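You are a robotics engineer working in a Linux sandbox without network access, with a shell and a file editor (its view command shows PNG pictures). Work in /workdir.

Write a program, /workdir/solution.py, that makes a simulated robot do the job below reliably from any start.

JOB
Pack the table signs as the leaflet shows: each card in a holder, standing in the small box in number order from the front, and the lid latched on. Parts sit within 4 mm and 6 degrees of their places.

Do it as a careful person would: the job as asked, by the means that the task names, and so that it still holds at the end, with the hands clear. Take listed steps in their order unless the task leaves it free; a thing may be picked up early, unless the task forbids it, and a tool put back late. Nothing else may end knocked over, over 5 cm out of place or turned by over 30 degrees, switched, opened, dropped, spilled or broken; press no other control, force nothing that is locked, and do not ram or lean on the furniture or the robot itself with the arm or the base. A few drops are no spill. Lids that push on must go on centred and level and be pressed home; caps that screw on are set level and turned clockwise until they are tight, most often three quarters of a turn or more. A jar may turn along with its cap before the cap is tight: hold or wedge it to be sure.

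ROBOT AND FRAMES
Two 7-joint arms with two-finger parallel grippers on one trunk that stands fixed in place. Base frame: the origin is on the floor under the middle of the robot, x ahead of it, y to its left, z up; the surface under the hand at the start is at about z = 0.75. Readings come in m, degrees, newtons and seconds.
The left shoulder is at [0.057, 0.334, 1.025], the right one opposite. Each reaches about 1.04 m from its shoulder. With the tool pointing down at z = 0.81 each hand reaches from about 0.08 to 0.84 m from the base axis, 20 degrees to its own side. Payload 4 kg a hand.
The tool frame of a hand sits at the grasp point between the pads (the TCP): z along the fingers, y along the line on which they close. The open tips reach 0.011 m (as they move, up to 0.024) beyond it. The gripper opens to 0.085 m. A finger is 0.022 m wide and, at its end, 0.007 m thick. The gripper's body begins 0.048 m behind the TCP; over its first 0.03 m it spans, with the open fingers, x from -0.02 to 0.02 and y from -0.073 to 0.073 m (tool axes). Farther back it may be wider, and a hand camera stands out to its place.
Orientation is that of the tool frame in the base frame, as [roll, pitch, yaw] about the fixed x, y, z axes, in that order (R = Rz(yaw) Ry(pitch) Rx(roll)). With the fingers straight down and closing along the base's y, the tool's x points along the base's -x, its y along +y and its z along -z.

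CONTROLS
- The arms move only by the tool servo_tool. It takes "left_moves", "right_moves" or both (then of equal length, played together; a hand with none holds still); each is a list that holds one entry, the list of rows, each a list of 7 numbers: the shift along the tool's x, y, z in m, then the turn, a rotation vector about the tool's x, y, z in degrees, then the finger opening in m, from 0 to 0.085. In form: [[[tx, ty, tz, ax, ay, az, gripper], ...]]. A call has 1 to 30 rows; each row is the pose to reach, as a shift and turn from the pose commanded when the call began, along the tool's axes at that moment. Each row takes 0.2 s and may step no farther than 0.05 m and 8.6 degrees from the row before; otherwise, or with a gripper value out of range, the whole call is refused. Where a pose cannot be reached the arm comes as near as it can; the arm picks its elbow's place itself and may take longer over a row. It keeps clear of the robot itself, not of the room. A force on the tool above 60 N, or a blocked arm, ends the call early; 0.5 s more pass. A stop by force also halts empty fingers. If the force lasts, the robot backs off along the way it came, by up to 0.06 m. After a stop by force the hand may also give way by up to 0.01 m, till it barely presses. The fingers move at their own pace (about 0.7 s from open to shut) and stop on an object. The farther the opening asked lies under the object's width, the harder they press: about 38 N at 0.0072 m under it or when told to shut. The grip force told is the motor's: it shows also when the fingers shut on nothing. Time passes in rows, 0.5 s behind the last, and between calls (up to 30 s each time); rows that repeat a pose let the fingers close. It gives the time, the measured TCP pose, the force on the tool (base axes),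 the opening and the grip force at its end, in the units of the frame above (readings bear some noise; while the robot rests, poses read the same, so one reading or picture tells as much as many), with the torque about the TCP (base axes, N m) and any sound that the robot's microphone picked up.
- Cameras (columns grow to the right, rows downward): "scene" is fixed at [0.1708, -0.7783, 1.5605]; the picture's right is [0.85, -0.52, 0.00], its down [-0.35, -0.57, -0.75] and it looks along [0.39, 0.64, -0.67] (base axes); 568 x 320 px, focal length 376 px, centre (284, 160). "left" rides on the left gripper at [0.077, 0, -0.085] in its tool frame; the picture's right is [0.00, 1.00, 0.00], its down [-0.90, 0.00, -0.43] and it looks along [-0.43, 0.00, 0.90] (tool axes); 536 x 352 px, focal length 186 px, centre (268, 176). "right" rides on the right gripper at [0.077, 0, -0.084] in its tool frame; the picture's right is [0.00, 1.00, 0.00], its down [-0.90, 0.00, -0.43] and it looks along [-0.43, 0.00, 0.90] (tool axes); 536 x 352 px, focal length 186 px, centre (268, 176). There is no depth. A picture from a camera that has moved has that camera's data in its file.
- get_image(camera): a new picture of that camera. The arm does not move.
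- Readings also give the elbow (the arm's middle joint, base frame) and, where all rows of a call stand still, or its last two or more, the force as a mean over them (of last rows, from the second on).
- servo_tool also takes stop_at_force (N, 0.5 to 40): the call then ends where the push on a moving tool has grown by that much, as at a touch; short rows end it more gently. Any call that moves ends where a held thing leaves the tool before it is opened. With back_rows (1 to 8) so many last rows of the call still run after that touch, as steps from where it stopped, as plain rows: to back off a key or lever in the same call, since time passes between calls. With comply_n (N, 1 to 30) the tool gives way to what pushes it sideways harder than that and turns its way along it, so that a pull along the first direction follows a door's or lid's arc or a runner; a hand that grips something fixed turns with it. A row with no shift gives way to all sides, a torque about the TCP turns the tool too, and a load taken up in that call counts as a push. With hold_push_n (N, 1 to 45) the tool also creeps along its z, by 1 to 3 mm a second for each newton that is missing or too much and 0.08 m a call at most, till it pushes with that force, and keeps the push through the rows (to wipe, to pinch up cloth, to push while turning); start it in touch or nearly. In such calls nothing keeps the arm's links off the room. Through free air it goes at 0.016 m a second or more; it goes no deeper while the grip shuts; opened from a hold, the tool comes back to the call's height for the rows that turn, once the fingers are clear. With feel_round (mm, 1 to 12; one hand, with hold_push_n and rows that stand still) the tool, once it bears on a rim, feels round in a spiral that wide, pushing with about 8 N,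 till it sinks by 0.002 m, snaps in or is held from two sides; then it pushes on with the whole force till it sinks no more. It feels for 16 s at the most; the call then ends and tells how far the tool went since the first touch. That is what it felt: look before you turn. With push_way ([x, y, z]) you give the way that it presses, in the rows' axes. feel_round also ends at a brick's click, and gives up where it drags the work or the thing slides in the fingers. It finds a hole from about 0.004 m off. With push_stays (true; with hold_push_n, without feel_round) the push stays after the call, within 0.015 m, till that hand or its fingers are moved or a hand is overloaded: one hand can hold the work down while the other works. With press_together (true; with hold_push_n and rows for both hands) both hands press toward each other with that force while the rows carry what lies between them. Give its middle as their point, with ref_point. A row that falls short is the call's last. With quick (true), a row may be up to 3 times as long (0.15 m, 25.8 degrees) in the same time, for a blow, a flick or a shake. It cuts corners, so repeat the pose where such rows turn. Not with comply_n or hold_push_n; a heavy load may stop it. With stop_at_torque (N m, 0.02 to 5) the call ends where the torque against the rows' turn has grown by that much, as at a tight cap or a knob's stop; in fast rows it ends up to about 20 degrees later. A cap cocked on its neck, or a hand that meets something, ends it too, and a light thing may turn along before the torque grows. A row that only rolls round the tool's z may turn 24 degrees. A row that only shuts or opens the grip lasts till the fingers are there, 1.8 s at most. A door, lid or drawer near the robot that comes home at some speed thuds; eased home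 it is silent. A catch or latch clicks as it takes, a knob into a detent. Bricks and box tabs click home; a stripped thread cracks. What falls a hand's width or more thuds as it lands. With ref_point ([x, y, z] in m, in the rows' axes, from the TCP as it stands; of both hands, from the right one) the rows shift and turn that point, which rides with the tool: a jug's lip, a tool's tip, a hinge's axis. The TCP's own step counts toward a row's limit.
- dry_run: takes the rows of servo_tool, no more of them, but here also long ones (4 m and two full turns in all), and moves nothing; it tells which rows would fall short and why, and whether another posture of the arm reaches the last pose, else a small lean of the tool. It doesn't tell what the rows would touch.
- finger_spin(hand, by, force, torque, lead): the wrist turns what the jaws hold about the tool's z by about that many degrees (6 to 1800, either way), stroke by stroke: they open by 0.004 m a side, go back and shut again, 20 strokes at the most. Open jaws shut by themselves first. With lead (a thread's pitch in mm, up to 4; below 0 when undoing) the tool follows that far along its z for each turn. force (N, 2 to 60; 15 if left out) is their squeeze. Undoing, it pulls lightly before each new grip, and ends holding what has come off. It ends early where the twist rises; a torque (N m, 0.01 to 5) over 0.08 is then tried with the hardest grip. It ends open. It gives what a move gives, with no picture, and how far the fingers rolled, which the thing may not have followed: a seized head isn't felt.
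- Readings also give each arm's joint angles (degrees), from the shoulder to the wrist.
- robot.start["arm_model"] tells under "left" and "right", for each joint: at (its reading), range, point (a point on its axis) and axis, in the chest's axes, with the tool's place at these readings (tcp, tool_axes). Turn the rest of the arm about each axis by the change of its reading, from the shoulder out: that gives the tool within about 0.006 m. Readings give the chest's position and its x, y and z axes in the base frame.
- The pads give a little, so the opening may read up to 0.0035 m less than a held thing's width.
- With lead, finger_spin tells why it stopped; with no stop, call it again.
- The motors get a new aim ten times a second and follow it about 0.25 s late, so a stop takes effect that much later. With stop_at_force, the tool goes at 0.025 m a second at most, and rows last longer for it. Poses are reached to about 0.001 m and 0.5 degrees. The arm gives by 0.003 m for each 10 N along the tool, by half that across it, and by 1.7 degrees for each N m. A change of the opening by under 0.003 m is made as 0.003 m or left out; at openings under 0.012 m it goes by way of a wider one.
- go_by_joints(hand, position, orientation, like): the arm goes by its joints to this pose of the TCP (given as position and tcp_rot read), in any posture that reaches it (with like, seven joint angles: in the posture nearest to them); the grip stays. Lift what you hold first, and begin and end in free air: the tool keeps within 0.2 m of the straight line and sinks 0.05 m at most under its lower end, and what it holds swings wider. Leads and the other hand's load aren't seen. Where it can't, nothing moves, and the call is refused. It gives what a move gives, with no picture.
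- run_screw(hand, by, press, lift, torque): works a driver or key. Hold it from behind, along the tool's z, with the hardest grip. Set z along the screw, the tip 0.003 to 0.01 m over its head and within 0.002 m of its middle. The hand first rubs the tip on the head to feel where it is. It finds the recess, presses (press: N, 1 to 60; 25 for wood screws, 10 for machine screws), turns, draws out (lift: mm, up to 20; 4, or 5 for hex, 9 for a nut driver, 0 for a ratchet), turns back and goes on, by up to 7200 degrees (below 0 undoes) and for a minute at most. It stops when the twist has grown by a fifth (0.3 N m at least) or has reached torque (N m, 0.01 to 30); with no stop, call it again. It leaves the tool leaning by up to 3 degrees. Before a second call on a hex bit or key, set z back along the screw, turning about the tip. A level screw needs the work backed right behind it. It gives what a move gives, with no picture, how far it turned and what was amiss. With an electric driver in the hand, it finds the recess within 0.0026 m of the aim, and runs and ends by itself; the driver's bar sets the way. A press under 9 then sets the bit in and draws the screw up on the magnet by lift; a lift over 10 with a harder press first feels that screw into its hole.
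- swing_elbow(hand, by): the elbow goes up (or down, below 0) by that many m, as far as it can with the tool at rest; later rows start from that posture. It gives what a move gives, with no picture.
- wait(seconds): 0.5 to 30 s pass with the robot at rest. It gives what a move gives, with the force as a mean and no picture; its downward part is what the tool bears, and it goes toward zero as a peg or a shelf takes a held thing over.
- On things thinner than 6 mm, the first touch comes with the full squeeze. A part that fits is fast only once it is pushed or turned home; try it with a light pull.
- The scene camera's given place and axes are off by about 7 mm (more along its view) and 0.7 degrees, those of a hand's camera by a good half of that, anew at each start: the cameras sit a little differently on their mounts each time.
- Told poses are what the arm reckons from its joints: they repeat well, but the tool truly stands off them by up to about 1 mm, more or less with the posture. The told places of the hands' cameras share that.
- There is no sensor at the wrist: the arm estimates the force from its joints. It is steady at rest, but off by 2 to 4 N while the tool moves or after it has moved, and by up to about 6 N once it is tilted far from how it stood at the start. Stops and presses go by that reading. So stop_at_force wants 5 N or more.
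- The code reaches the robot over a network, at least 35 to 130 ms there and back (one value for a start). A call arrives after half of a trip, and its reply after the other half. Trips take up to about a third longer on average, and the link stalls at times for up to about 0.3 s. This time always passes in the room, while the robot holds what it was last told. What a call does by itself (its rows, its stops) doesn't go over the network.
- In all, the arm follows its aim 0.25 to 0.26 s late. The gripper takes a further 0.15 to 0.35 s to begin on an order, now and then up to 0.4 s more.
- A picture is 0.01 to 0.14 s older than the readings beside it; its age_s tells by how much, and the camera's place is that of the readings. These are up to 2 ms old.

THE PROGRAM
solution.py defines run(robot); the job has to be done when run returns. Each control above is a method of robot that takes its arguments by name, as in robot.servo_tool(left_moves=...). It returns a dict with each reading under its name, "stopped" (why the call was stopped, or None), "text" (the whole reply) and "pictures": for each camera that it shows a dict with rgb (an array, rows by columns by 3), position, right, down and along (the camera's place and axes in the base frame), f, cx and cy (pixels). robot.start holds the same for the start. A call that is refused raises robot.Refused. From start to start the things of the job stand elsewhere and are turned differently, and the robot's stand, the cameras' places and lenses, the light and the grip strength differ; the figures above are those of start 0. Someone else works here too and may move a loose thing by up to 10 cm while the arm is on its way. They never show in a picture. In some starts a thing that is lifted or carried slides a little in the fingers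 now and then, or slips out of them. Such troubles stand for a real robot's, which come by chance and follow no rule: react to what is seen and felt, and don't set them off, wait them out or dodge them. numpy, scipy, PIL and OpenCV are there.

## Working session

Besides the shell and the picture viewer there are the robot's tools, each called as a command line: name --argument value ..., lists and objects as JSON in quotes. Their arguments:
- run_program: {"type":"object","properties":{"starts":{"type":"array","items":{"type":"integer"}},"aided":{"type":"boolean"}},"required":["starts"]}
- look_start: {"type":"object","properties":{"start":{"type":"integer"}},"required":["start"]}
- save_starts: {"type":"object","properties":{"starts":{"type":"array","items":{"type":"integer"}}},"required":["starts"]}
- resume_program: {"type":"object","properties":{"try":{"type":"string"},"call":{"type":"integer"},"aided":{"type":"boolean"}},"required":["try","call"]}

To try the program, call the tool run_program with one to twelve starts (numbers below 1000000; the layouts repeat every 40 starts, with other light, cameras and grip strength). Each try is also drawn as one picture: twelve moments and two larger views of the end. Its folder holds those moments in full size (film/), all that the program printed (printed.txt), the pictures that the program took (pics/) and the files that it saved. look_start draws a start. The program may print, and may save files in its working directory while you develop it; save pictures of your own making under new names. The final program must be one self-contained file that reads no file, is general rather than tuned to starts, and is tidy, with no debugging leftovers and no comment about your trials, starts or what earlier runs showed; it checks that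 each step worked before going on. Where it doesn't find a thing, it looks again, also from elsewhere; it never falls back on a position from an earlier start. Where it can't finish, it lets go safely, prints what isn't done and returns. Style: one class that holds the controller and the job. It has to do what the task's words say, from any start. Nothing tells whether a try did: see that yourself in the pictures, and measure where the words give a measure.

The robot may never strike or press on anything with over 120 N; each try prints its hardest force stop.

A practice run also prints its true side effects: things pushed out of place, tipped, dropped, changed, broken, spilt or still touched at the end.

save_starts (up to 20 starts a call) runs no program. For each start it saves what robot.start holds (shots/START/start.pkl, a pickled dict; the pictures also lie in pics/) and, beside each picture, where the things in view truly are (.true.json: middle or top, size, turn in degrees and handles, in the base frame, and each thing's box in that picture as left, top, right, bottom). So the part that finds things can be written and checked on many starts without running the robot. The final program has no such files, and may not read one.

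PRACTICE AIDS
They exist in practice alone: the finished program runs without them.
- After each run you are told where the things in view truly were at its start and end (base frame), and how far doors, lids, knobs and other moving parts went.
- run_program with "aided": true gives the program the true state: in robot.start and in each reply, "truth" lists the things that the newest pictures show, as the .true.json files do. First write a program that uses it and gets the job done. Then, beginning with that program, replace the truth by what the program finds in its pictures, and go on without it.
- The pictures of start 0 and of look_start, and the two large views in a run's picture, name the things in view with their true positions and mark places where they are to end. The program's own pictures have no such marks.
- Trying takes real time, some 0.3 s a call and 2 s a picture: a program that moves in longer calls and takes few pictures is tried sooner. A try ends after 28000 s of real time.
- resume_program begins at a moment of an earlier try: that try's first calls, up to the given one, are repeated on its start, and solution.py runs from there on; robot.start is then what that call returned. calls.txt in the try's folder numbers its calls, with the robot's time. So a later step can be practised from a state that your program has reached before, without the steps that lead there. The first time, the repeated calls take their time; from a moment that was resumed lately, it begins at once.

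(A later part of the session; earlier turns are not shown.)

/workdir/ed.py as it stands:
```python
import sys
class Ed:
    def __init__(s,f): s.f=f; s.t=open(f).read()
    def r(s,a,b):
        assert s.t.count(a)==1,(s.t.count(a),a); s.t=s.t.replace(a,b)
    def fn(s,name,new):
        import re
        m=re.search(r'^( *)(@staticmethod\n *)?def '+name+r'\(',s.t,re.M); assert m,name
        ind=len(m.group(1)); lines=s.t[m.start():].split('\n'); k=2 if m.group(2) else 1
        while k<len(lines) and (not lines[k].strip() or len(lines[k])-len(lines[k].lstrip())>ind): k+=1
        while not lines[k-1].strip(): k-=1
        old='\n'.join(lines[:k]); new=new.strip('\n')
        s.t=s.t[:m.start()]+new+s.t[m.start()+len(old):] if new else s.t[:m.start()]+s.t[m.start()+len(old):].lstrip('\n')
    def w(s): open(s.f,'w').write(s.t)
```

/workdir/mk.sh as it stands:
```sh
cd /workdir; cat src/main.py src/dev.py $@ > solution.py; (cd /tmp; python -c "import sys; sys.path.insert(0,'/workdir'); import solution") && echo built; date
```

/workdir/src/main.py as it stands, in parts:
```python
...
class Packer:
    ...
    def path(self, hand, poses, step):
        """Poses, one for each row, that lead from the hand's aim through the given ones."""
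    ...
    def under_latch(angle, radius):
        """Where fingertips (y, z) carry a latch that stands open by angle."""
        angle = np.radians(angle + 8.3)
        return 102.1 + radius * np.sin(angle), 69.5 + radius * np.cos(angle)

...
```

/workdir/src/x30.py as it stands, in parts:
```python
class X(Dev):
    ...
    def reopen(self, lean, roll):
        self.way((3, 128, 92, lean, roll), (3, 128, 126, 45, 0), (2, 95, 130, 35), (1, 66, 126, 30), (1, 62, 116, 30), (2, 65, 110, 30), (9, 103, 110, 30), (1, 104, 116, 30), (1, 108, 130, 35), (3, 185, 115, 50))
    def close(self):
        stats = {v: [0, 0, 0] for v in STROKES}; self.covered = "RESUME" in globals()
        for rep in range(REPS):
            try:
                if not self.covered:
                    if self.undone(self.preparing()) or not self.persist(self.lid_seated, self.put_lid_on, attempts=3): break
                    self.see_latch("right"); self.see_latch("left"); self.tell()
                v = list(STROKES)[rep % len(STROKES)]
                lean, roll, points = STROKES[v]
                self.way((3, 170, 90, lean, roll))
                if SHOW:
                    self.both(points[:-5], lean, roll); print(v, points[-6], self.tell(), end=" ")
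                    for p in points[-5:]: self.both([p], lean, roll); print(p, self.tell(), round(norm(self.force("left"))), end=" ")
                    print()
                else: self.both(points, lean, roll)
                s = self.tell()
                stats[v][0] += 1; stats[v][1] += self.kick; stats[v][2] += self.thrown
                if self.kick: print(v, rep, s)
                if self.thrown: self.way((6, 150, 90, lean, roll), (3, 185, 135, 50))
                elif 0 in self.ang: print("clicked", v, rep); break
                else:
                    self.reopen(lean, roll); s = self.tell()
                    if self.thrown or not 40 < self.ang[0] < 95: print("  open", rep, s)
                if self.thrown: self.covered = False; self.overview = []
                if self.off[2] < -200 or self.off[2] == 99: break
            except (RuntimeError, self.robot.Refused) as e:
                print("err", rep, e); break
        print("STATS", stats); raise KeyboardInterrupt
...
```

run_program --starts '[172,186,191]' --aided true

```text
start 172: the program ran to its end; ended at 287 s after 171 calls; force stops 0; side effects: none; picture: runs/122_start172/film.png
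truly, at the start (base frame, m): small clear box middle [0.601, -0.08, 0.797], turned -88.0 degrees; lid with the black handle middle [0.623, -0.382, 0.769], turned 168.0 degrees; acrylic sign holder middle [0.515, 0.155, 0.781], turned -100.0 degrees; red table card middle [0.564, 0.339, 0.791], turned -5.0 degrees; acrylic sign holder middle [0.586, 0.142, 0.781], turned -94.0 degrees; yellow table card middle [0.558, 0.28, 0.791], turned -5.0 degrees; acrylic sign holder middle [0.658, 0.127, 0.781], turned -80.0 degrees; green table card middle [0.567, 0.369, 0.791], turned -5.0 degrees; acrylic sign holder middle [0.851, 0.093, 0.781], turned -120.0 degrees; blue table card middle [0.561, 0.306, 0.791], turned -5.0 degrees; right latch of the small box middle [0.605, -0.194, 0.81], turned to 158.0 degrees (shut 0.0, open 158.0); left latch of the small box middle [0.596, 0.033, 0.81], turned to 158.0 degrees (shut 0.0, open 158.0); card rack middle [0.562, 0.323, 0.76], turned -5.0 degrees; marker pack middle [0.565, 0.435, 0.759], turned -3.0 degrees
truly, at the end (base frame, m): small clear box middle [0.601, -0.08, 0.797], turned -87.0 degrees; lid with the black handle middle [0.601, -0.08, 0.85], turned -87.0 degrees; acrylic sign holder middle [0.58, -0.081, 0.785], turned -87.0 degrees; red table card middle [0.564, 0.339, 0.791], turned -5.0 degrees; acrylic sign holder middle [0.662, -0.077, 0.785], turned -87.0 degrees; yellow table card middle [0.558, 0.28, 0.791], turned -5.0 degrees; acrylic sign holder middle [0.54, -0.082, 0.785], turned -87.0 degrees; green table card middle [0.567, 0.369, 0.791], turned -5.0 degrees; acrylic sign holder middle [0.621, -0.079, 0.785], turned -87.0 degrees; blue table card middle [0.561, 0.306, 0.791], turned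 -5.0 degrees; right latch of the small box middle [0.607, -0.2, 0.832], turned to 58.2 degrees (shut 0.0, open 158.0); left latch of the small box middle [0.595, 0.041, 0.832], turned to 59.7 degrees (shut 0.0, open 158.0); card rack middle [0.562, 0.323, 0.76], turned -5.0 degrees; table sign leaflet middle [0.848, -0.322, 0.895], turned -88.0 degrees; marker pack middle [0.565, 0.435, 0.759], turned -3.0 degrees; red timer middle [0.715, 0.435, 0.759], turned -95.0 degrees
truly, parts that move: right latch of the small box turns from 0 (shut) to 158 (open) degrees: 158 at the start, 8.2 to 158 on the way, 58.2 at the end; left latch of the small box turns from 0 (shut) to 158 (open) degrees: 158 at the start, 8.1 to 158 on the way, 59.7 at the end; brown kit box inner wall turns from 90 (shut) to 0 (open) degrees: -0 at the start, -0 to -0 on the way, -0 at the end; brown kit box left front ear turns from 90 (shut) to 0 (open) degrees: -0 at the start, -0 to -0 on the way, -0 at the end; brown kit box wall top turns from 90 (shut) to 0 (open) degrees: -0 at the start, -0 to -0 on the way, -0 at the end; brown kit box front wall turns from 90 (shut) to 0 (open) degrees: -0 at the start, -0 to -0 on the way, -0 at the end
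err 1 row 1 steps farther than a row can; nothing moved
STATS {'roll': [1, 0, 0], 'roll35': [0, 0, 0]}
t 287.2 calls 170 pictures 46

start 186: the program ran to its end; ended at 276 s after 172 calls; force stops 0; side effects: none; picture: runs/122_start186/film.png
truly, at the start (base frame, m): small clear box middle [0.595, -0.185, 0.797], turned -94.0 degrees; lid with the black handle middle [0.619, -0.502, 0.769], turned 76.0 degrees; acrylic sign holder middle [0.516, 0.04, 0.781], turned -91.0 degrees; red table card middle [0.671, 0.238, 0.791], turned -9.0 degrees; acrylic sign holder middle [0.588, 0.055, 0.781], turned -105.0 degrees; yellow table card middle [0.661, 0.179, 0.791], turned -9.0 degrees; acrylic sign holder middle [0.678, 0.043, 0.781], turned -86.0 degrees; green table card middle [0.675, 0.268, 0.791], turned -9.0 degrees; acrylic sign holder middle [0.842, -0.056, 0.781], turned -62.0 degrees; blue table card middle [0.665, 0.205, 0.791], turned -9.0 degrees; right latch of the small box middle [0.587, -0.299, 0.81], turned to 158.0 degrees (shut 0.0, open 158.0); left latch of the small box middle [0.604, -0.072, 0.81], turned to 158.0 degrees (shut 0.0, open 158.0); table sign leaflet middle [0.841, -0.39, 0.895], turned -88.0 degrees; marker pack middle [0.565, 0.335, 0.759], turned -3.0 degrees
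truly, at the end (base frame, m): small clear box middle [0.595, -0.185, 0.797], turned -94.0 degrees; lid with the black handle middle [0.596, -0.185, 0.85], turned 86.0 degrees; acrylic sign holder middle [0.575, -0.184, 0.785], turned -94.0 degrees; red table card middle [0.671, 0.238, 0.791], turned -9.0 degrees; acrylic sign holder middle [0.657, -0.19, 0.785], turned -95.0 degrees; yellow table card middle [0.661, 0.179, 0.791], turned -9.0 degrees; acrylic sign holder middle [0.534, -0.181, 0.785], turned -95.0 degrees; green table card middle [0.675, 0.268, 0.791], turned -9.0 degrees; acrylic sign holder middle [0.616, -0.186, 0.785], turned -95.0 degrees; blue table card middle [0.665, 0.205, 0.791], turned -9.0 degrees; right latch of the small box middle [0.586, -0.306, 0.832], turned to 59.0 degrees (shut 0.0, open 158.0); left latch of the small box middle [0.605, -0.065, 0.832], turned to 57.9 degrees (shut 0.0, open 158.0); card rack middle [0.668, 0.222, 0.76], turned -9.0 degrees; table sign leaflet middle [0.841, -0.39, 0.895], turned -88.0 degrees; marker pack middle [0.565, 0.335, 0.759], turned -3.0 degrees; brown kit box inner wall middle [0.64, 0.431, 0.751], turned to -0.0 degrees (shut 90.0, open 0.0)
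truly, parts that move: right latch of the small box turns from 0 (shut) to 158 (open) degrees: 158 at the start, 8.2 to 158 on the way, 59 at the end; left latch of the small box turns from 0 (shut) to 158 (open) degrees: 158 at the start, 8 to 158 on the way, 57.9 at the end; brown kit box inner wall turns from 90 (shut) to 0 (open) degrees: -0 at the start, -0 to -0 on the way, -0 at the end; brown kit box left front ear turns from 90 (shut) to 0 (open) degrees: -0 at the start, -0 to -0 on the way, -0 at the end; brown kit box wall top turns from 90 (shut) to 0 (open) degrees: -0 at the start, -0 to -0 on the way, -0 at the end; brown kit box front wall turns from 90 (shut) to 0 (open) degrees: -0 at the start, -0 to -0 on the way, -0 at the end; brown kit box left side turns from 90 (shut) to 0 (open) degrees: 0 at the start, 0 to 0 on the way, 0 at the end
err 1 row 1 steps farther than a row can; nothing moved
STATS {'roll': [1, 0, 0], 'roll35': [0, 0, 0]}
t 276.2 calls 171 pictures 46

start 191: the program ran to its end; ended at 328 s after 191 calls; force stops 0; side effects: none; picture: runs/122_start191/film.png
truly, at the start (base frame, m): small clear box middle [0.577, -0.13, 0.797], turned -87.0 degrees; lid with the black handle middle [0.578, -0.424, 0.769], turned -119.0 degrees; acrylic sign holder middle [0.467, 0.145, 0.781], turned -82.0 degrees; red table card middle [0.567, 0.328, 0.791], turned -10.0 degrees; acrylic sign holder middle [0.531, 0.092, 0.781], turned -90.0 degrees; yellow table card middle [0.556, 0.269, 0.791], turned -10.0 degrees; acrylic sign holder middle [0.596, 0.141, 0.781], turned -84.0 degrees; green table card middle [0.572, 0.358, 0.791], turned -10.0 degrees; acrylic sign holder middle [0.736, 0.083, 0.781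], turned -26.0 degrees; blue table card middle [0.561, 0.295, 0.791], turned -10.0 degrees; left latch of the small box middle [0.571, -0.017, 0.81], turned to 158.0 degrees (shut 0.0, open 158.0); card rack middle [0.564, 0.312, 0.76], turned -10.0 degrees; right latch of the small box middle [0.583, -0.244, 0.81], turned to 158.0 degrees (shut 0.0, open 158.0); marker pack middle [0.515, 0.435, 0.759], turned -3.0 degrees; red timer middle [0.665, 0.435, 0.759], turned -95.0 degrees; table sign leaflet middle [0.809, -0.29, 0.895], turned -90.0 degrees
truly, at the end (base frame, m): small clear box middle [0.577, -0.13, 0.797], turned -87.0 degrees; lid with the black handle middle [0.577, -0.13, 0.85], turned -87.0 degrees; acrylic sign holder middle [0.557, -0.131, 0.785], turned -87.0 degrees; red table card middle [0.567, 0.328, 0.791], turned -10.0 degrees; acrylic sign holder middle [0.639, -0.127, 0.785], turned -87.0 degrees; yellow table card middle [0.556, 0.269, 0.791], turned -10.0 degrees; acrylic sign holder middle [0.516, -0.134, 0.785], turned -87.0 degrees; green table card middle [0.572, 0.358, 0.791], turned -10.0 degrees; acrylic sign holder middle [0.598, -0.129, 0.785], turned 92.0 degrees; blue table card middle [0.561, 0.295, 0.791], turned -10.0 degrees; right latch of the small box middle [0.583, -0.251, 0.832], turned to 57.9 degrees (shut 0.0, open 158.0); left latch of the small box middle [0.571, -0.01, 0.832], turned to 60.0 degrees (shut 0.0, open 158.0); table sign leaflet middle [0.809, -0.29, 0.895], turned -90.0 degrees; card rack middle [0.564, 0.312, 0.76], turned -10.0 degrees; marker pack middle [0.515, 0.435, 0.759], turned -3.0 degrees
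truly, parts that move: left latch of the small box turns from 0 (shut) to 158 (open) degrees: 158 at the start, 8 to 158 on the way, 60 at the end; right latch of the small box turns from 0 (shut) to 158 (open) degrees: 158 at the start, 8.1 to 158 on the way, 57.9 at the end; brown kit box inner wall turns from 90 (shut) to 0 (open) degrees: -0 at the start, -0 to -0 on the way, -0 at the end; brown kit box left front ear turns from 90 (shut) to 0 (open) degrees: -0 at the start, -0 to -0 on the way, -0 at the end; brown kit box wall top turns from 90 (shut) to 0 (open) degrees: -0 at the start, -0 to -0 on the way, -0 at the end; brown kit box front wall turns from 90 (shut) to 0 (open) degrees: -0 at the start, -0 to -0 on the way, -0 at the end
Trouble: the holder has been moved.
err 1 row 1 steps farther than a row can; nothing moved
STATS {'roll': [1, 0, 0], 'roll35': [0, 0, 0]}
t 328.3 calls 190 pictures 54
```

```bash
cd /workdir; sed -i 's/self.way((3, 170, 90, lean, roll))/self.way((5, 170, 90, lean, roll))/; s/(3, 128, 126, 45, 0)/(5, 128, 126, 45, 0)/; s/(3, 185, 135, 50))/(5, 185, 135, 50))/' src/x30.py; sh mk.sh src/x30.py
```

```text
built
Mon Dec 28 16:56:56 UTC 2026
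```

run_program --starts '[172,186,191]' --aided true

```text
start 172: the program ran to its end; ended at 806 s after 393 calls; force stops 0; side effects: sign box latch right is still touched; sign box latch left is still touched; picture: runs/123_start172/film.png
truly, at the start (base frame, m): small clear box middle [0.601, -0.08, 0.797], turned -88.0 degrees; lid with the black handle middle [0.623, -0.382, 0.769], turned 168.0 degrees; acrylic sign holder middle [0.515, 0.155, 0.781], turned -100.0 degrees; red table card middle [0.564, 0.339, 0.791], turned -5.0 degrees; acrylic sign holder middle [0.586, 0.142, 0.781], turned -94.0 degrees; yellow table card middle [0.558, 0.28, 0.791], turned -5.0 degrees; acrylic sign holder middle [0.658, 0.127, 0.781], turned -80.0 degrees; green table card middle [0.567, 0.369, 0.791], turned -5.0 degrees; acrylic sign holder middle [0.851, 0.093, 0.781], turned -120.0 degrees; blue table card middle [0.561, 0.306, 0.791], turned -5.0 degrees; right latch of the small box middle [0.605, -0.194, 0.81], turned to 158.0 degrees (shut 0.0, open 158.0); left latch of the small box middle [0.596, 0.033, 0.81], turned to 158.0 degrees (shut 0.0, open 158.0); card rack middle [0.562, 0.323, 0.76], turned -5.0 degrees; marker pack middle [0.565, 0.435, 0.759], turned -3.0 degrees
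truly, at the end (base frame, m): small clear box middle [0.603, -0.075, 0.798], turned -87.0 degrees; lid with the black handle middle [0.604, -0.073, 0.851], turned -87.0 degrees; acrylic sign holder middle [0.582, -0.074, 0.787], turned -87.0 degrees; red table card middle [0.564, 0.339, 0.791], turned -5.0 degrees; acrylic sign holder middle [0.664, -0.07, 0.788], turned -87.0 degrees; yellow table card middle [0.558, 0.28, 0.791], turned -5.0 degrees; acrylic sign holder middle [0.543, -0.075, 0.788], turned -87.0 degrees; green table card middle [0.567, 0.369, 0.791], turned -5.0 degrees; acrylic sign holder middle [0.623, -0.072, 0.787], turned -87.0 degrees; blue table card middle [0.561, 0.306, 0.791], turned -5.0 degrees; right latch of the small box middle [0.608, -0.184, 0.84], turned to 8.7 degrees (shut 0.0, open 158.0); left latch of the small box middle [0.598, 0.032, 0.84], turned to 0.0 degrees (shut 0.0, open 158.0); table sign leaflet middle [0.848, -0.322, 0.895], turned -88.0 degrees; card rack middle [0.562, 0.323, 0.76], turned -5.0 degrees; marker pack middle [0.565, 0.435, 0.759], turned -3.0 degrees; red timer middle [0.715, 0.435, 0.759], turned -95.0 degrees
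truly, parts that move: right latch of the small box turns from 0 (shut) to 158 (open) degrees: 158 at the start, 8.2 to 158 on the way, 8.7 at the end; left latch of the small box turns from 0 (shut) to 158 (open) degrees: 158 at the start, 0 to 158 on the way, 0 at the end; brown kit box inner wall turns from 90 (shut) to 0 (open) degrees: -0 at the start, -0 to -0 on the way, -0 at the end; brown kit box left front ear turns from 90 (shut) to 0 (open) degrees: -0 at the start, -0 to -0 on the way, -0 at the end; brown kit box wall top turns from 90 (shut) to 0 (open) degrees: -0 at the start, -0 to -0 on the way, -0 at the end; brown kit box front wall turns from 90 (shut) to 0 (open) degrees: -0 at the start, -0 to -0 on the way, -0 at the end
roll 20 [4 20,20 T[-8.  0. 12.]]
clicked roll 22
STATS {'roll': [12, 1, 1], 'roll35': [11, 0, 0]}
t 805.5 calls 393 pictures 81

start 186: the program ran to its end; ended at 730 s after 331 calls; force stops 0; side effects: none; picture: runs/123_start186/film.png
truly, at the start (base frame, m): small clear box middle [0.595, -0.185, 0.797], turned -94.0 degrees; lid with the black handle middle [0.619, -0.502, 0.769], turned 76.0 degrees; acrylic sign holder middle [0.516, 0.04, 0.781], turned -91.0 degrees; red table card middle [0.671, 0.238, 0.791], turned -9.0 degrees; acrylic sign holder middle [0.588, 0.055, 0.781], turned -105.0 degrees; yellow table card middle [0.661, 0.179, 0.791], turned -9.0 degrees; acrylic sign holder middle [0.678, 0.043, 0.781], turned -86.0 degrees; green table card middle [0.675, 0.268, 0.791], turned -9.0 degrees; acrylic sign holder middle [0.842, -0.056, 0.781], turned -62.0 degrees; blue table card middle [0.665, 0.205, 0.791], turned -9.0 degrees; right latch of the small box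 middle [0.587, -0.299, 0.81], turned to 158.0 degrees (shut 0.0, open 158.0); left latch of the small box middle [0.604, -0.072, 0.81], turned to 158.0 degrees (shut 0.0, open 158.0); table sign leaflet middle [0.841, -0.39, 0.895], turned -88.0 degrees; marker pack middle [0.565, 0.335, 0.759], turned -3.0 degrees
truly, at the end (base frame, m): small clear box middle [0.59, -0.191, 0.797], turned -97.0 degrees; lid with the black handle middle [0.574, -0.248, 0.858], turned -142.0 degrees; acrylic sign holder middle [0.57, -0.187, 0.785], turned -97.0 degrees; red table card middle [0.671, 0.238, 0.791], turned -9.0 degrees; acrylic sign holder middle [0.651, -0.197, 0.785], turned -97.0 degrees; yellow table card middle [0.661, 0.179, 0.791], turned -9.0 degrees; acrylic sign holder middle [0.529, -0.183, 0.785], turned -97.0 degrees; green table card middle [0.675, 0.268, 0.791], turned -9.0 degrees; acrylic sign holder middle [0.61, -0.193, 0.785], turned -98.0 degrees; blue table card middle [0.665, 0.205, 0.791], turned -9.0 degrees; right latch of the small box middle [0.576, -0.3, 0.839], turned to 8.7 degrees (shut 0.0, open 158.0); left latch of the small box middle [0.604, -0.082, 0.839], turned to 8.9 degrees (shut 0.0, open 158.0); brown kit box left side middle [0.517, 0.613, 0.751], turned to 0.0 degrees (shut 90.0, open 0.0); table sign leaflet middle [0.841, -0.39, 0.895], turned -88.0 degrees; marker pack middle [0.565, 0.335, 0.759], turned -3.0 degrees; brown kit box front wall middle [0.64, 0.49, 0.751], turned to -0.0 degrees (shut 90.0, open 0.0)
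truly, parts that move: right latch of the small box turns from 0 (shut) to 158 (open) degrees: 158 at the start, 8.2 to 158 on the way, 8.7 at the end; left latch of the small box turns from 0 (shut) to 158 (open) degrees: 158 at the start, 8.1 to 158 on the way, 8.9 at the end; brown kit box inner wall turns from 90 (shut) to 0 (open) degrees: -0 at the start, -0 to -0 on the way, -0 at the end; brown kit box wall top turns from 90 (shut) to 0 (open) degrees: -0 at the start, -0 to -0 on the way, -0 at the end; brown kit box left front ear turns from 90 (shut) to 0 (open) degrees: -0 at the start, -0 to -0 on the way, -0 at the end; brown kit box front wall turns from 90 (shut) to 0 (open) degrees: -0 at the start, -0 to -0 on the way, -0 at the end; brown kit box left side turns from 90 (shut) to 0 (open) degrees: 0 at the start, 0 to 0 on the way, 0 at the end
Trouble: the right hand lost what it held.
roll 14 [0 8,8 T[  -9. -101.   57.]]
Trouble: something is in the way of the right hand.
Trouble: the lid has been moved.
Trouble: the lid is not where it was seen.
Trouble: something is in the way of the right hand.
STATS {'roll': [8, 1, 1], 'roll35': [7, 0, 0]}
t 730.4 calls 331 pictures 82

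start 191: the program ran to its end; ended at 604 s after 322 calls; force stops 0; side effects: sign box latch right is still touched; sign box latch left is still touched; picture: runs/123_start191/film.png
truly, at the start (base frame, m): small clear box middle [0.577, -0.13, 0.797], turned -87.0 degrees; lid with the black handle middle [0.578, -0.424, 0.769], turned -119.0 degrees; acrylic sign holder middle [0.467, 0.145, 0.781], turned -82.0 degrees; red table card middle [0.567, 0.328, 0.791], turned -10.0 degrees; acrylic sign holder middle [0.531, 0.092, 0.781], turned -90.0 degrees; yellow table card middle [0.556, 0.269, 0.791], turned -10.0 degrees; acrylic sign holder middle [0.596, 0.141, 0.781], turned -84.0 degrees; green table card middle [0.572, 0.358, 0.791], turned -10.0 degrees; acrylic sign holder middle [0.736, 0.083, 0.781], turned -26.0 degrees; blue table card middle [0.561, 0.295, 0.791], turned -10.0 degrees; left latch of the small box middle [0.571, -0.017, 0.81], turned to 158.0 degrees (shut 0.0, open 158.0); card rack middle [0.564, 0.312, 0.76], turned -10.0 degrees; right latch of the small box middle [0.583, -0.244, 0.81], turned to 158.0 degrees (shut 0.0, open 158.0); marker pack middle [0.515, 0.435, 0.759], turned -3.0 degrees; red timer middle [0.665, 0.435, 0.759], turned -95.0 degrees; table sign leaflet middle [0.809, -0.29, 0.895], turned -90.0 degrees
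truly, at the end (base frame, m): small clear box middle [0.542, -0.057, 0.798], turned -83.0 degrees; lid with the black handle middle [0.542, -0.059, 0.851], turned -83.0 degrees; acrylic sign holder middle [0.521, -0.058, 0.785], turned -83.0 degrees; red table card middle [0.567, 0.328, 0.791], turned -10.0 degrees; acrylic sign holder middle [0.602, -0.051, 0.785], turned -84.0 degrees; yellow table card middle [0.556, 0.269, 0.791], turned -10.0 degrees; acrylic sign holder middle [0.481, -0.065, 0.785], turned -83.0 degrees; green table card middle [0.572, 0.358, 0.791], turned -10.0 degrees; acrylic sign holder middle [0.562, -0.056, 0.785], turned 97.0 degrees; blue table card middle [0.561, 0.295, 0.791], turned -10.0 degrees; right latch of the small box middle [0.554, -0.163, 0.84], turned to -0.0 degrees (shut 0.0, open 158.0); left latch of the small box middle [0.529, 0.052, 0.839], turned to 8.1 degrees (shut 0.0, open 158.0); card rack middle [0.564, 0.312, 0.76], turned -10.0 degrees; table sign leaflet middle [0.809, -0.29, 0.895], turned -90.0 degrees; marker pack middle [0.515, 0.435, 0.759], turned -3.0 degrees; red timer middle [0.665, 0.435, 0.759], turned -95.0 degrees
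truly, parts that move: left latch of the small box turns from 0 (shut) to 158 (open) degrees: 158 at the start, 7.8 to 158 on the way, 8.1 at the end; right latch of the small box turns from 0 (shut) to 158 (open) degrees: 158 at the start, -0 to 158 on the way, -0 at the end; brown kit box inner wall turns from 90 (shut) to 0 (open) degrees: -0 at the start, -0 to -0 on the way, -0 at the end; brown kit box left front ear turns from 90 (shut) to 0 (open) degrees: -0 at the start, -0 to -0 on the way, -0 at the end; brown kit box wall top turns from 90 (shut) to 0 (open) degrees: -0 at the start, -0 to -0 on the way, -0 at the end; brown kit box front wall turns from 90 (shut) to 0 (open) degrees: -0 at the start, -0 to -0 on the way, -0 at the end
roll35 3 [3 8,12 T[-3.  5.  9.]]
Trouble: the right hand did not get a proper grip.
clicked roll 6
STATS {'roll': [4, 0, 0], 'roll35': [3, 1, 1]}
t 604.3 calls 322 pictures 85
```

```bash
cd /workdir; cp src/main.py src/main_v3i.py; python - <<'E'
import sys; sys.path.insert(0,'/workdir')
from ed import Ed
e=Ed('src/main.py')
e.r("""        swing = [self.under_latch(angle, 29.5) for angle in range(105, 40, -10)] + [(121, 89), (116, 92.5)]
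        strokes = [under + swing + [(y, 94) for y in range(113, 102, -2)]]
        strokes += [[(y + 2, 94), (y, 94)] for y in range(99, 66, -4)]
        for stroke in strokes:
""","""        swing = [self.under_latch(angle, 29.5) for angle in (100, 80, 60)] + [(122, 89), (103, 96), (103, 94)]
        presses = [[(y + 2, 94), (y, 94)] for y in range(99, 66, -4)]
        for stroke in [under + swing] + presses:
""")
e.w()
E
sed -n 1138,1332p src/main.py; cp src/main.py solution.py; awk 'length>120' solution.py | wc -l; (cd /tmp; python -c "import sys; sys.path.insert(0,'/workdir'); import solution; print('ok')")
```

```text
        card, quality = refine(views, CARD_TOP, seat, (6, 4, 20, 0, 8, 2), colour)
        return quality > 0.35 and offset(card, seat)[2] < 6

    # Lid and latches

    def beside(self, hand, y, z, lean=50):
        """The shut fingers on their side of the box, pointing in and down, with their tips' upper edge at y and z."""
        return self.box @ shift(0, y * SIDE[hand], z) @ tool(-90 * SIDE[hand], lean) @ shift(-11, 0, -TIP)

    @staticmethod
    def under_latch(angle, radius):
        """Where fingertips (y, z) carry a latch that stands open by angle."""
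        angle = np.radians(angle + 8.3)
        return 102.1 + radius * np.sin(angle), 69.5 + radius * np.cos(angle)

    def see_latch(self, hand):
        self.travel(hand, self.beside(hand, 185, 115), opening=0)
        view = self.look(hand)
        box = locate([view], SHUT_BOX if self.covered else BOX, self.box, 0.3, "box", fine=(3, 3, 0, 0, 0, 1.5))
        require(apart(box, self.box) < 10, "the box has been moved")
        self.latches[hand] = latch_angle(view, self.box, hand)
        return self.latches[hand]

    def latch_raised(self, hand):
        self.find_box(self.inspect(hand))
        return 36 < self.see_latch(hand) < 100

    def set_latch(self, hand):
        """Brings a latch to where it is clear of the lid and can be pushed shut."""
        return self.raise_latch(hand) if self.latches[hand] >= 100 else self.open_latch(hand)

    def open_latch(self, hand):
        """Pulls a latch of the open box out by its hook, while the other hand braces the far wall from within."""
        for each, y, z in ((OTHER[hand], 59, 97), (hand, 65, 109)):
            self.travel(each, self.beside(each, y - 4, 135, 30), opening=0)
            self.approach(each, self.beside(each, y - 4, z + 4, 30), self.beside(each, y, z, 30), step=5)
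        self.move(hand, self.beside(hand, 104, 109, 30), step=2, pressing=True)
        self.play({each: [shift(z=z) @ self.aim[each] for z in range(5, 61, 5)] for each in SIDE}, pressing=True)

    def raise_latch(self, hand):
        """Swings a hanging latch up on the fingertips."""
        start = self.beside(hand, *self.under_latch(158, 28))
        self.move(hand, shift(z=-12) @ start @ shift(z=-45), shift(z=-12) @ start, step=12, stop_at_force=12)
        require(apart(self.aim[hand], start) < 22, f"something is in the way of the {hand} hand")
        arc = [self.beside(hand, *self.under_latch(angle, np.interp(angle, (110, 145), (29.5, 28))))
               for angle in range(158, 70, -4)]
        free = shift(z=-4) @ arc[-1] @ shift(z=-12)
        self.play({hand: [shift(z=-8) @ start, shift(z=-4) @ start, *arc, free]}, pressing=True)
        self.move(hand, self.beside(hand, 185, 115), step=12)

    def lid_seat(self):
        return self.box @ SEAT

    def find_lid(self):
        """The lid, flat on the table or else askew on or against the box."""
        views = self.overview
        fits = search(views, LID, shift(600, -380, TABLE), (250, 300), 90)
        places = [((15, 0, 70), (115, 120, 30), (25, 25, 90))]
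        places += [((x, y), (90, 90, 3), (45, 45, 90)) for x, y in ((0, -170), (170, 0), (0, 170))]
        for middle, span, turns in takewhile(lambda _: best(fits)[1] < 0.6, places):
            views = self.overview + self.inspect("right")
            fits += search_askew(views, LID, self.box @ shift(*middle), span, turns)
        lid, quality = best((lid, min(quality, match(views, HANDLE, lid))) for lid, quality in fits)
        require(quality > 0.34, "the lid is not to be seen")
        return lid

    def off_box(self, lid):
        """A lid beside the box, drawn as far out as it takes to clear the latches."""
        y = (inv(self.box) @ lid)[1, 3]
        return shift(*self.box[:2, 1] * (290 * np.sign(y) - y)) @ lid if 130 < abs(y) < 290 else lid

    def plan_lid(self, lid):
        """The grip on the handle, and the turn that the lid has to make in it where the tool can't stand square."""
        for roll, lean in product(sorted(range(-40, 41, 10), key=abs), range(0, 33, 8)):
            grip, rolled = pinch(11 + lean / 6 + abs(roll) / 3, lean), shift(z=31) @ turn("x", roll) @ shift(z=-31)
            ways = (end @ shift(z=z) @ grip for end, z in product((lid @ rolled, self.lid_seat()), (0, 45)))
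            if reaches("right", *ways):
                return grip, rolled
        raise RuntimeError("the lid is out of reach")

    def take_lid(self):
        guess = facing(self.find_lid(), 30)
        grip, rolled = self.plan_lid(guess)
        self.travel("right", guess @ rolled @ shift(z=110) @ grip)
        tilt = 4 * (guess[2, 2] < 0.9999)
        lid = locate([self.look("right")], LID, guess, 0.45, "lid", fine=(3, 3, 4, tilt, tilt, 1.5))
        require(apart(lid, guess) < 15, "the lid has been moved")
        place = self.off_box(lid if self.lid is None else self.lid)
        grip, rolled = self.plan_lid(lid)
        lid = lid @ rolled
        self.fingers("right", 40)
        self.approach("right", lid @ shift(z=45) @ grip, lid @ grip, step=15)
        self.grasp("right", lid, 15.6, slack=4 * abs(rolled[1, 2]))
        self.origin["right"] = self.lid = place
        aside = lid if self.covered else self.off_box(shift(-30, -25) @ lid)
        self.covered = False
        self.carry("right", shift(z=12) @ lid, shift(z=25) @ aside, shift(z=135) @ aside, step=20)
        self.carry("right", shift(*aside[:2, 3], TABLE + 135) @ turn("z", yaw_of(self.lid_seat())))

    def put_lid_on(self):
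        views = [] if self.held else self.inspect("right")
        self.park("left")
        if not self.held:
            self.take_lid()
        self.carry("right", shift(z=45) @ self.lid_seat())
        view, guess, box = self.look("right"), self.carried("right"), self.box
        self.find_box([view])
        if apart(box, self.box) < 3:
            self.find_box(views + [view])
        lid, quality = refine([view], LID, guess, (12, 2, 12, 0, 8, 1), samples=4000)
        require(quality > 0.45, "the lid is not to be seen in the hand")
        slid = offset(lid, guess) * (1, 0, 1, 0, 1, 0)
        self.held["right"] = self.held["right"] @ nudges([slid * (np.abs(slid) > (5, 0, 2, 0, 2, 0))])[0]
        place = LID_TRIM @ self.lid_seat()
        self.carry("right", shift(z=35) @ place)
        self.carry("right", shift(z=20) @ place, step=10)
        self.seat("right", place, lowest=3)  # it slips home by itself; pressing it would jolt the light box
        self.release("right", 40, 45)
        self.clicks, self.pressed = 0, False

    def lid_seated(self):
        """A lid that lies level at the height of its seat is in it, and so shows where the box stands."""
        views = self.inspect("right")
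        rough, _ = refine(views, LID, level(self.lid_seat(), TABLE + 83), (25, 25, 0, 0, 0, 8), samples=4000)
        lid, quality = refine(views, LID, rough, (6, 6, 16, 6, 6, 2), samples=5000)
        self.covered = (min(quality, match(views, HANDLE, lid)) > 0.44
                        and abs(lid[2, 3] - TABLE - 82) < 5 and lid[2, 2] > np.cos(np.radians(3)))
        if self.covered:
            self.box = level(lid @ inv(SEAT), TABLE)
            self.find_leaning(views)
        return self.covered

    def find_leaning(self, views):
        """A jolt can tip a sign onto a rib; the cards' headers show that even through the lid."""
        self.leaning = []
        for colour in BAYS:
            seat = self.bay(colour) @ shift(z=4)
            card, quality = refine(views, CARD_TOP, seat, (3, 22, 3, 0, 0, 2), colour)
            if quality > 0.06 and abs(offset(card, seat)[1]) > 9:
                self.leaning.append((colour, offset(card, seat)[1]))

    def box_open(self):
        return self.lid is None or self.find_lid()[2, 3] < TABLE + 4

    def take_lid_off(self):
        if not self.held:
            self.take_lid()
        self.put_back("right")

    def signs_upright(self):
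        if self.lid is not None:
            self.find_box(self.inspect("right"))
            self.find_leaning(self.inspect("right"))
        return not self.leaning

    def right_sign(self):
        """Draws a leaning sign upright by the top of its card."""
        colour, off = self.leaning[self.attempt % len(self.leaning)]
        top = self.bay(colour) @ shift(z=63)
        leaning = top @ shift(y=off) @ inv(self.bay(colour)) @ self.bay_entry(colour) @ pinch(0, 0)
        self.travel("right", shift(z=45) @ leaning, opening=16)
        self.approach("right", leaning, top @ shift(y=0.1 * off) @ pinch(0, 0), step=4)
        self.fingers("right", 0)
        self.fingers("right", 16)

    def latches_shut(self):
        """A latch that only rests on its catch looks much like a shut one, so the pictures alone do not do."""
        require(self.lid_seated(), "the lid does not sit on the box")
        return max(self.see_latch(hand) for hand in ("right", "left")) < 26 and self.pressed

    def shut_latches(self):
        """Swings both latches over the lid in one stroke and presses them home; the hands balance each other."""
        def both(points):
            return self.play({hand: [self.beside(hand, *point) for point in points] for hand in SIDE}, pressing=True)

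        for hand in SIDE:
            if self.latches[hand] >= 100:
                self.raise_latch(hand)
        rest = {hand: self.force(hand) for hand in SIDE}
        under = [(170, 90), (155, 72), (140, 60), (130, 54), (130, 54)]
        swing = [self.under_latch(angle, 29.5) for angle in (100, 80, 60)] + [(122, 89), (103, 96), (103, 94)]
        presses = [[(y + 2, 94), (y, 94)] for y in range(99, 66, -4)]
        for stroke in [under + swing] + presses:
            through = both(stroke)
            self.pressed = self.clicks >= 2 or min(norm(self.force(hand) - rest[hand]) for hand in SIDE) > 47
            if self.pressed or not through:
                break
        self.play({hand: [shift(*self.box[:2, 1] * SIDE[hand] * back) @ self.aim[hand] for back in range(4, 49, 4)]
                   for hand in SIDE}, pressing=True)

    # The job

    def persist(self, done, act, *what, attempts=ATTEMPTS):
        """Acts until the check passes; a new attempt begins with a new look over the table."""
        lost = not self.overview
0
ok
```

run_program --starts '[205,206,207,208,209,210,211,212,213,214,215,216]' --aided false

```text
start 205: the program ran to its end; ended at 494 s after 276 calls; force stops 0; side effects: none; picture: runs/124_start205/film.png
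truly, at the start (base frame, m): small clear box middle [0.559, -0.038, 0.797], turned -91.0 degrees; lid with the black handle middle [0.591, -0.34, 0.769], turned 91.0 degrees; acrylic sign holder middle [0.467, 0.173, 0.781], turned -90.0 degrees; red table card middle [0.638, 0.368, 0.791], turned 9.0 degrees; acrylic sign holder middle [0.535, 0.173, 0.781], turned -95.0 degrees; yellow table card middle [0.648, 0.309, 0.791], turned 9.0 degrees; acrylic sign holder middle [0.614, 0.183, 0.781], turned -88.0 degrees; green table card middle [0.633, 0.398, 0.791], turned 9.0 degrees; acrylic sign holder middle [0.766, 0.141, 0.781], turned -106.0 degrees; blue table card middle [0.644, 0.335, 0.791], turned 9.0 degrees; right latch of the small box middle [0.558, -0.151, 0.81], turned to 158.0 degrees (shut 0.0, open 158.0); left latch of the small box middle [0.56, 0.076, 0.81], turned to 158.0 degrees (shut 0.0, open 158.0)
truly, at the end (base frame, m): small clear box middle [0.56, -0.038, 0.797], turned -90.0 degrees; lid with the black handle middle [0.561, -0.039, 0.85], turned 90.0 degrees; acrylic sign holder middle [0.54, -0.039, 0.785], turned -90.0 degrees; red table card middle [0.499, -0.04, 0.793], turned -90.0 degrees; acrylic sign holder middle [0.621, -0.039, 0.785], turned -90.0 degrees; yellow table card middle [0.54, -0.04, 0.793], turned -90.0 degrees; acrylic sign holder middle [0.499, -0.039, 0.785], turned -90.0 degrees; green table card middle [0.58, -0.04, 0.793], turned -90.0 degrees; acrylic sign holder middle [0.581, -0.039, 0.785], turned -90.0 degrees; blue table card middle [0.621, -0.04, 0.793], turned -90.0 degrees; marker pack middle [0.515, 0.485, 0.759], turned -3.0 degrees; brown kit box inner wall middle [0.59, 0.581, 0.751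], turned to -0.0 degrees (shut 90.0, open 0.0); red timer middle [0.665, 0.485, 0.759], turned -95.0 degrees; card rack middle [0.641, 0.355, 0.76], turned 9.0 degrees; right latch of the small box middle [0.559, -0.145, 0.84], turned to -0.0 degrees (shut 0.0, open 158.0); brown kit box right front ear middle [0.713, 0.641, 0.751], turned to -0.0 degrees (shut 90.0, open 0.0)
truly, parts that move: right latch of the small box turns from 0 (shut) to 158 (open) degrees: 158 at the start, -0 to 158 on the way, -0 at the end; left latch of the small box turns from 0 (shut) to 158 (open) degrees: 158 at the start, -0 to 158 on the way, -0 at the end; brown kit box inner wall turns from 90 (shut) to 0 (open) degrees: -0 at the start, -0 to -0 on the way, -0 at the end; brown kit box left front ear turns from 90 (shut) to 0 (open) degrees: -0 at the start, -0 to -0 on the way, -0 at the end; brown kit box wall top turns from 90 (shut) to 0 (open) degrees: -0 at the start, -0 to -0 on the way, -0 at the end; brown kit box front wall turns from 90 (shut) to 0 (open) degrees: -0 at the start, -0 to -0 on the way, -0 at the end; brown kit box right front ear turns from 90 (shut) to 0 (open) degrees: -0 at the start, -0 to -0 on the way, -0 at the end
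The signs are packed and latched in.

start 206: the program ran to its end; ended at 624 s after 346 calls; force stops 0; side effects: none; picture: runs/124_start206/film.png
truly, at the start (base frame, m): small clear box middle [0.572, -0.183, 0.797], turned -90.0 degrees; lid with the black handle middle [0.565, -0.449, 0.769], turned -176.0 degrees; acrylic sign holder middle [0.457, 0.04, 0.781], turned -92.0 degrees; red table card middle [0.704, 0.222, 0.791], turned 16.0 degrees; acrylic sign holder middle [0.538, 0.054, 0.781], turned -83.0 degrees; yellow table card middle [0.721, 0.164, 0.791], turned 16.0 degrees; acrylic sign holder middle [0.623, 0.039, 0.781], turned -85.0 degrees; green table card middle [0.696, 0.251, 0.791], turned 16.0 degrees; acrylic sign holder middle [0.81, -0.001, 0.781], turned -64.0 degrees; blue table card middle [0.714, 0.19, 0.791], turned 16.0 degrees; left latch of the small box middle [0.573, -0.07, 0.81], turned to 158.0 degrees (shut 0.0, open 158.0); right latch of the small box middle [0.572, -0.297, 0.81], turned to 158.0 degrees (shut 0.0, open 158.0); marker pack middle [0.515, 0.335, 0.759], turned -3.0 degrees; card rack middle [0.709, 0.206, 0.76], turned 16.0 degrees
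truly, at the end (base frame, m): small clear box middle [0.574, -0.183, 0.797], turned -91.0 degrees; lid with the black handle middle [0.572, -0.184, 0.85], turned -91.0 degrees; acrylic sign holder middle [0.553, -0.182, 0.785], turned -91.0 degrees; red table card middle [0.512, -0.182, 0.793], turned 89.0 degrees; acrylic sign holder middle [0.635, -0.184, 0.785], turned -91.0 degrees; yellow table card middle [0.553, -0.183, 0.793], turned -91.0 degrees; acrylic sign holder middle [0.512, -0.182, 0.785], turned -91.0 degrees; green table card middle [0.593, -0.184, 0.793], turned -91.0 degrees; acrylic sign holder middle [0.593, -0.185, 0.785], turned -91.0 degrees; blue table card middle [0.635, -0.185, 0.793], turned -91.0 degrees; brown kit box left front ear middle [0.467, 0.491, 0.751], turned to -0.0 degrees (shut 90.0, open 0.0); brown kit box left side middle [0.467, 0.613, 0.751], turned to 0.0 degrees (shut 90.0, open 0.0); right latch of the small box middle [0.572, -0.291, 0.84], turned to -0.0 degrees (shut 0.0, open 158.0); brown kit box front wall middle [0.59, 0.49, 0.751], turned to -0.0 degrees (shut 90.0, open 0.0); brown kit box wall top middle [0.59, 0.46, 0.751], turned to -0.0 degrees (shut 90.0, open 0.0); marker pack middle [0.515, 0.335, 0.759], turned -3.0 degrees
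truly, parts that move: left latch of the small box turns from 0 (shut) to 158 (open) degrees: 158 at the start, -0 to 158 on the way, -0 at the end; right latch of the small box turns from 0 (shut) to 158 (open) degrees: 158 at the start, -0 to 158 on the way, -0 at the end; brown kit box inner wall turns from 90 (shut) to 0 (open) degrees: -0 at the start, -0 to -0 on the way, -0 at the end; brown kit box wall top turns from 90 (shut) to 0 (open) degrees: -0 at the start, -0 to -0 on the way, -0 at the end; brown kit box left front ear turns from 90 (shut) to 0 (open) degrees: -0 at the start, -0 to -0 on the way, -0 at the end; brown kit box left side turns from 90 (shut) to 0 (open) degrees: 0 at the start, 0 to 0 on the way, 0 at the end; brown kit box front wall turns from 90 (shut) to 0 (open) degrees: -0 at the start, -0 to -0 on the way, -0 at the end; brown kit box right front ear turns from 90 (shut) to 0 (open) degrees: -0 at the start, -0 to -0 on the way, -0 at the end
Trouble: the left hand lost what it held.
The signs are packed and latched in.

start 207: the program ran to its end; ended at 711 s after 372 calls; force stops 0; side effects: none; picture: runs/124_start207/film.png
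truly, at the start (base frame, m): small clear box middle [0.609, -0.194, 0.797], turned -81.0 degrees; lid with the black handle middle [0.636, -0.47, 0.769], turned -72.0 degrees; acrylic sign holder middle [0.516, 0.041, 0.781], turned -84.0 degrees; red table card middle [0.663, 0.236, 0.791], turned -7.0 degrees; acrylic sign holder middle [0.598, 0.03, 0.781], turned -88.0 degrees; yellow table card middle [0.656, 0.176, 0.791], turned -7.0 degrees; acrylic sign holder middle [0.68, 0.047, 0.781], turned -86.0 degrees; green table card middle [0.667, 0.266, 0.791], turned -7.0 degrees; acrylic sign holder middle [0.824, -0.002, 0.781], turned -88.0 degrees; blue table card middle [0.659, 0.202, 0.791], turned -7.0 degrees; left latch of the small box middle [0.59, -0.082, 0.81], turned to 158.0 degrees (shut 0.0, open 158.0); right latch of the small box middle [0.627, -0.306, 0.81], turned to 158.0 degrees (shut 0.0, open 158.0); brown kit box left front ear middle [0.517, 0.491, 0.751], turned to -0.0 degrees (shut 90.0, open 0.0); brown kit box left side middle [0.517, 0.613, 0.751], turned to 0.0 degrees (shut 90.0, open 0.0)
truly, at the end (base frame, m): small clear box middle [0.609, -0.197, 0.797], turned -83.0 degrees; lid with the black handle middle [0.61, -0.195, 0.85], turned -82.0 degrees; acrylic sign holder middle [0.589, -0.198, 0.785], turned -82.0 degrees; red table card middle [0.549, -0.202, 0.793], turned -83.0 degrees; acrylic sign holder middle [0.669, -0.189, 0.785], turned -83.0 degrees; yellow table card middle [0.589, -0.198, 0.793], turned -82.0 degrees; acrylic sign holder middle [0.549, -0.203, 0.785], turned -83.0 degrees; green table card middle [0.629, -0.193, 0.793], turned -83.0 degrees; acrylic sign holder middle [0.629, -0.193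, 0.785], turned -83.0 degrees; blue table card middle [0.67, -0.189, 0.793], turned -83.0 degrees; brown kit box left front ear middle [0.517, 0.491, 0.751], turned to -0.0 degrees (shut 90.0, open 0.0); brown kit box left side middle [0.517, 0.613, 0.751], turned to 0.0 degrees (shut 90.0, open 0.0); right latch of the small box middle [0.623, -0.303, 0.84], turned to 0.0 degrees (shut 0.0, open 158.0); marker pack middle [0.565, 0.335, 0.759], turned -3.0 degrees; brown kit box front wall middle [0.64, 0.49, 0.751], turned to -0.0 degrees (shut 90.0, open 0.0); brown kit box wall top middle [0.64, 0.46, 0.751], turned to -0.0 degrees (shut 90.0, open 0.0)
truly, parts that move: left latch of the small box turns from 0 (shut) to 158 (open) degrees: 158 at the start, -0 to 158 on the way, 0 at the end; right latch of the small box turns from 0 (shut) to 158 (open) degrees: 158 at the start, -0 to 158 on the way, 0 at the end; brown kit box left front ear turns from 90 (shut) to 0 (open) degrees: -0 at the start, -0 to -0 on the way, -0 at the end; brown kit box left side turns from 90 (shut) to 0 (open) degrees: 0 at the start, 0 to 0 on the way, 0 at the end; brown kit box front wall turns from 90 (shut) to 0 (open) degrees: -0 at the start, -0 to -0 on the way, -0 at the end; brown kit box wall top turns from 90 (shut) to 0 (open) degrees: -0 at the start, -0 to -0 on the way, -0 at the end; brown kit box inner wall turns from 90 (shut) to 0 (open) degrees: -0 at the start, -0 to -0 on the way, -0 at the end
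Trouble: something is in the way of the left hand.
The yellow card met the edge of its holder.
Trouble: the left hand lost what it held.
Trouble: the right hand did not get a proper grip.
The signs are packed and latched in.

start 208: the program ran to its end; ended at 525 s after 294 calls; force stops 0; side effects: none; picture: runs/124_start208/film.png
truly, at the start (base frame, m): small clear box middle [0.546, -0.188, 0.797], turned -102.0 degrees; lid with the black handle middle [0.573, -0.476, 0.769], turned -90.0 degrees; acrylic sign holder middle [0.452, 0.08, 0.781], turned -89.0 degrees; red table card middle [0.579, 0.215, 0.791], turned 9.0 degrees; acrylic sign holder middle [0.545, 0.033, 0.781], turned -90.0 degrees; yellow table card middle [0.589, 0.155, 0.791], turned 9.0 degrees; acrylic sign holder middle [0.608, 0.032, 0.781], turned -92.0 degrees; green table card middle [0.574, 0.244, 0.791], turned 9.0 degrees; acrylic sign holder middle [0.781, -0.046, 0.781], turned -116.0 degrees; blue table card middle [0.585, 0.181, 0.791], turned 9.0 degrees; right latch of the small box middle [0.522, -0.299, 0.81], turned to 158.0 degrees (shut 0.0, open 158.0); left latch of the small box middle [0.57, -0.077, 0.81], turned to 158.0 degrees (shut 0.0, open 158.0); card rack middle [0.582, 0.198, 0.76], turned 9.0 degrees; marker pack middle [0.515, 0.335, 0.759], turned -3.0 degrees
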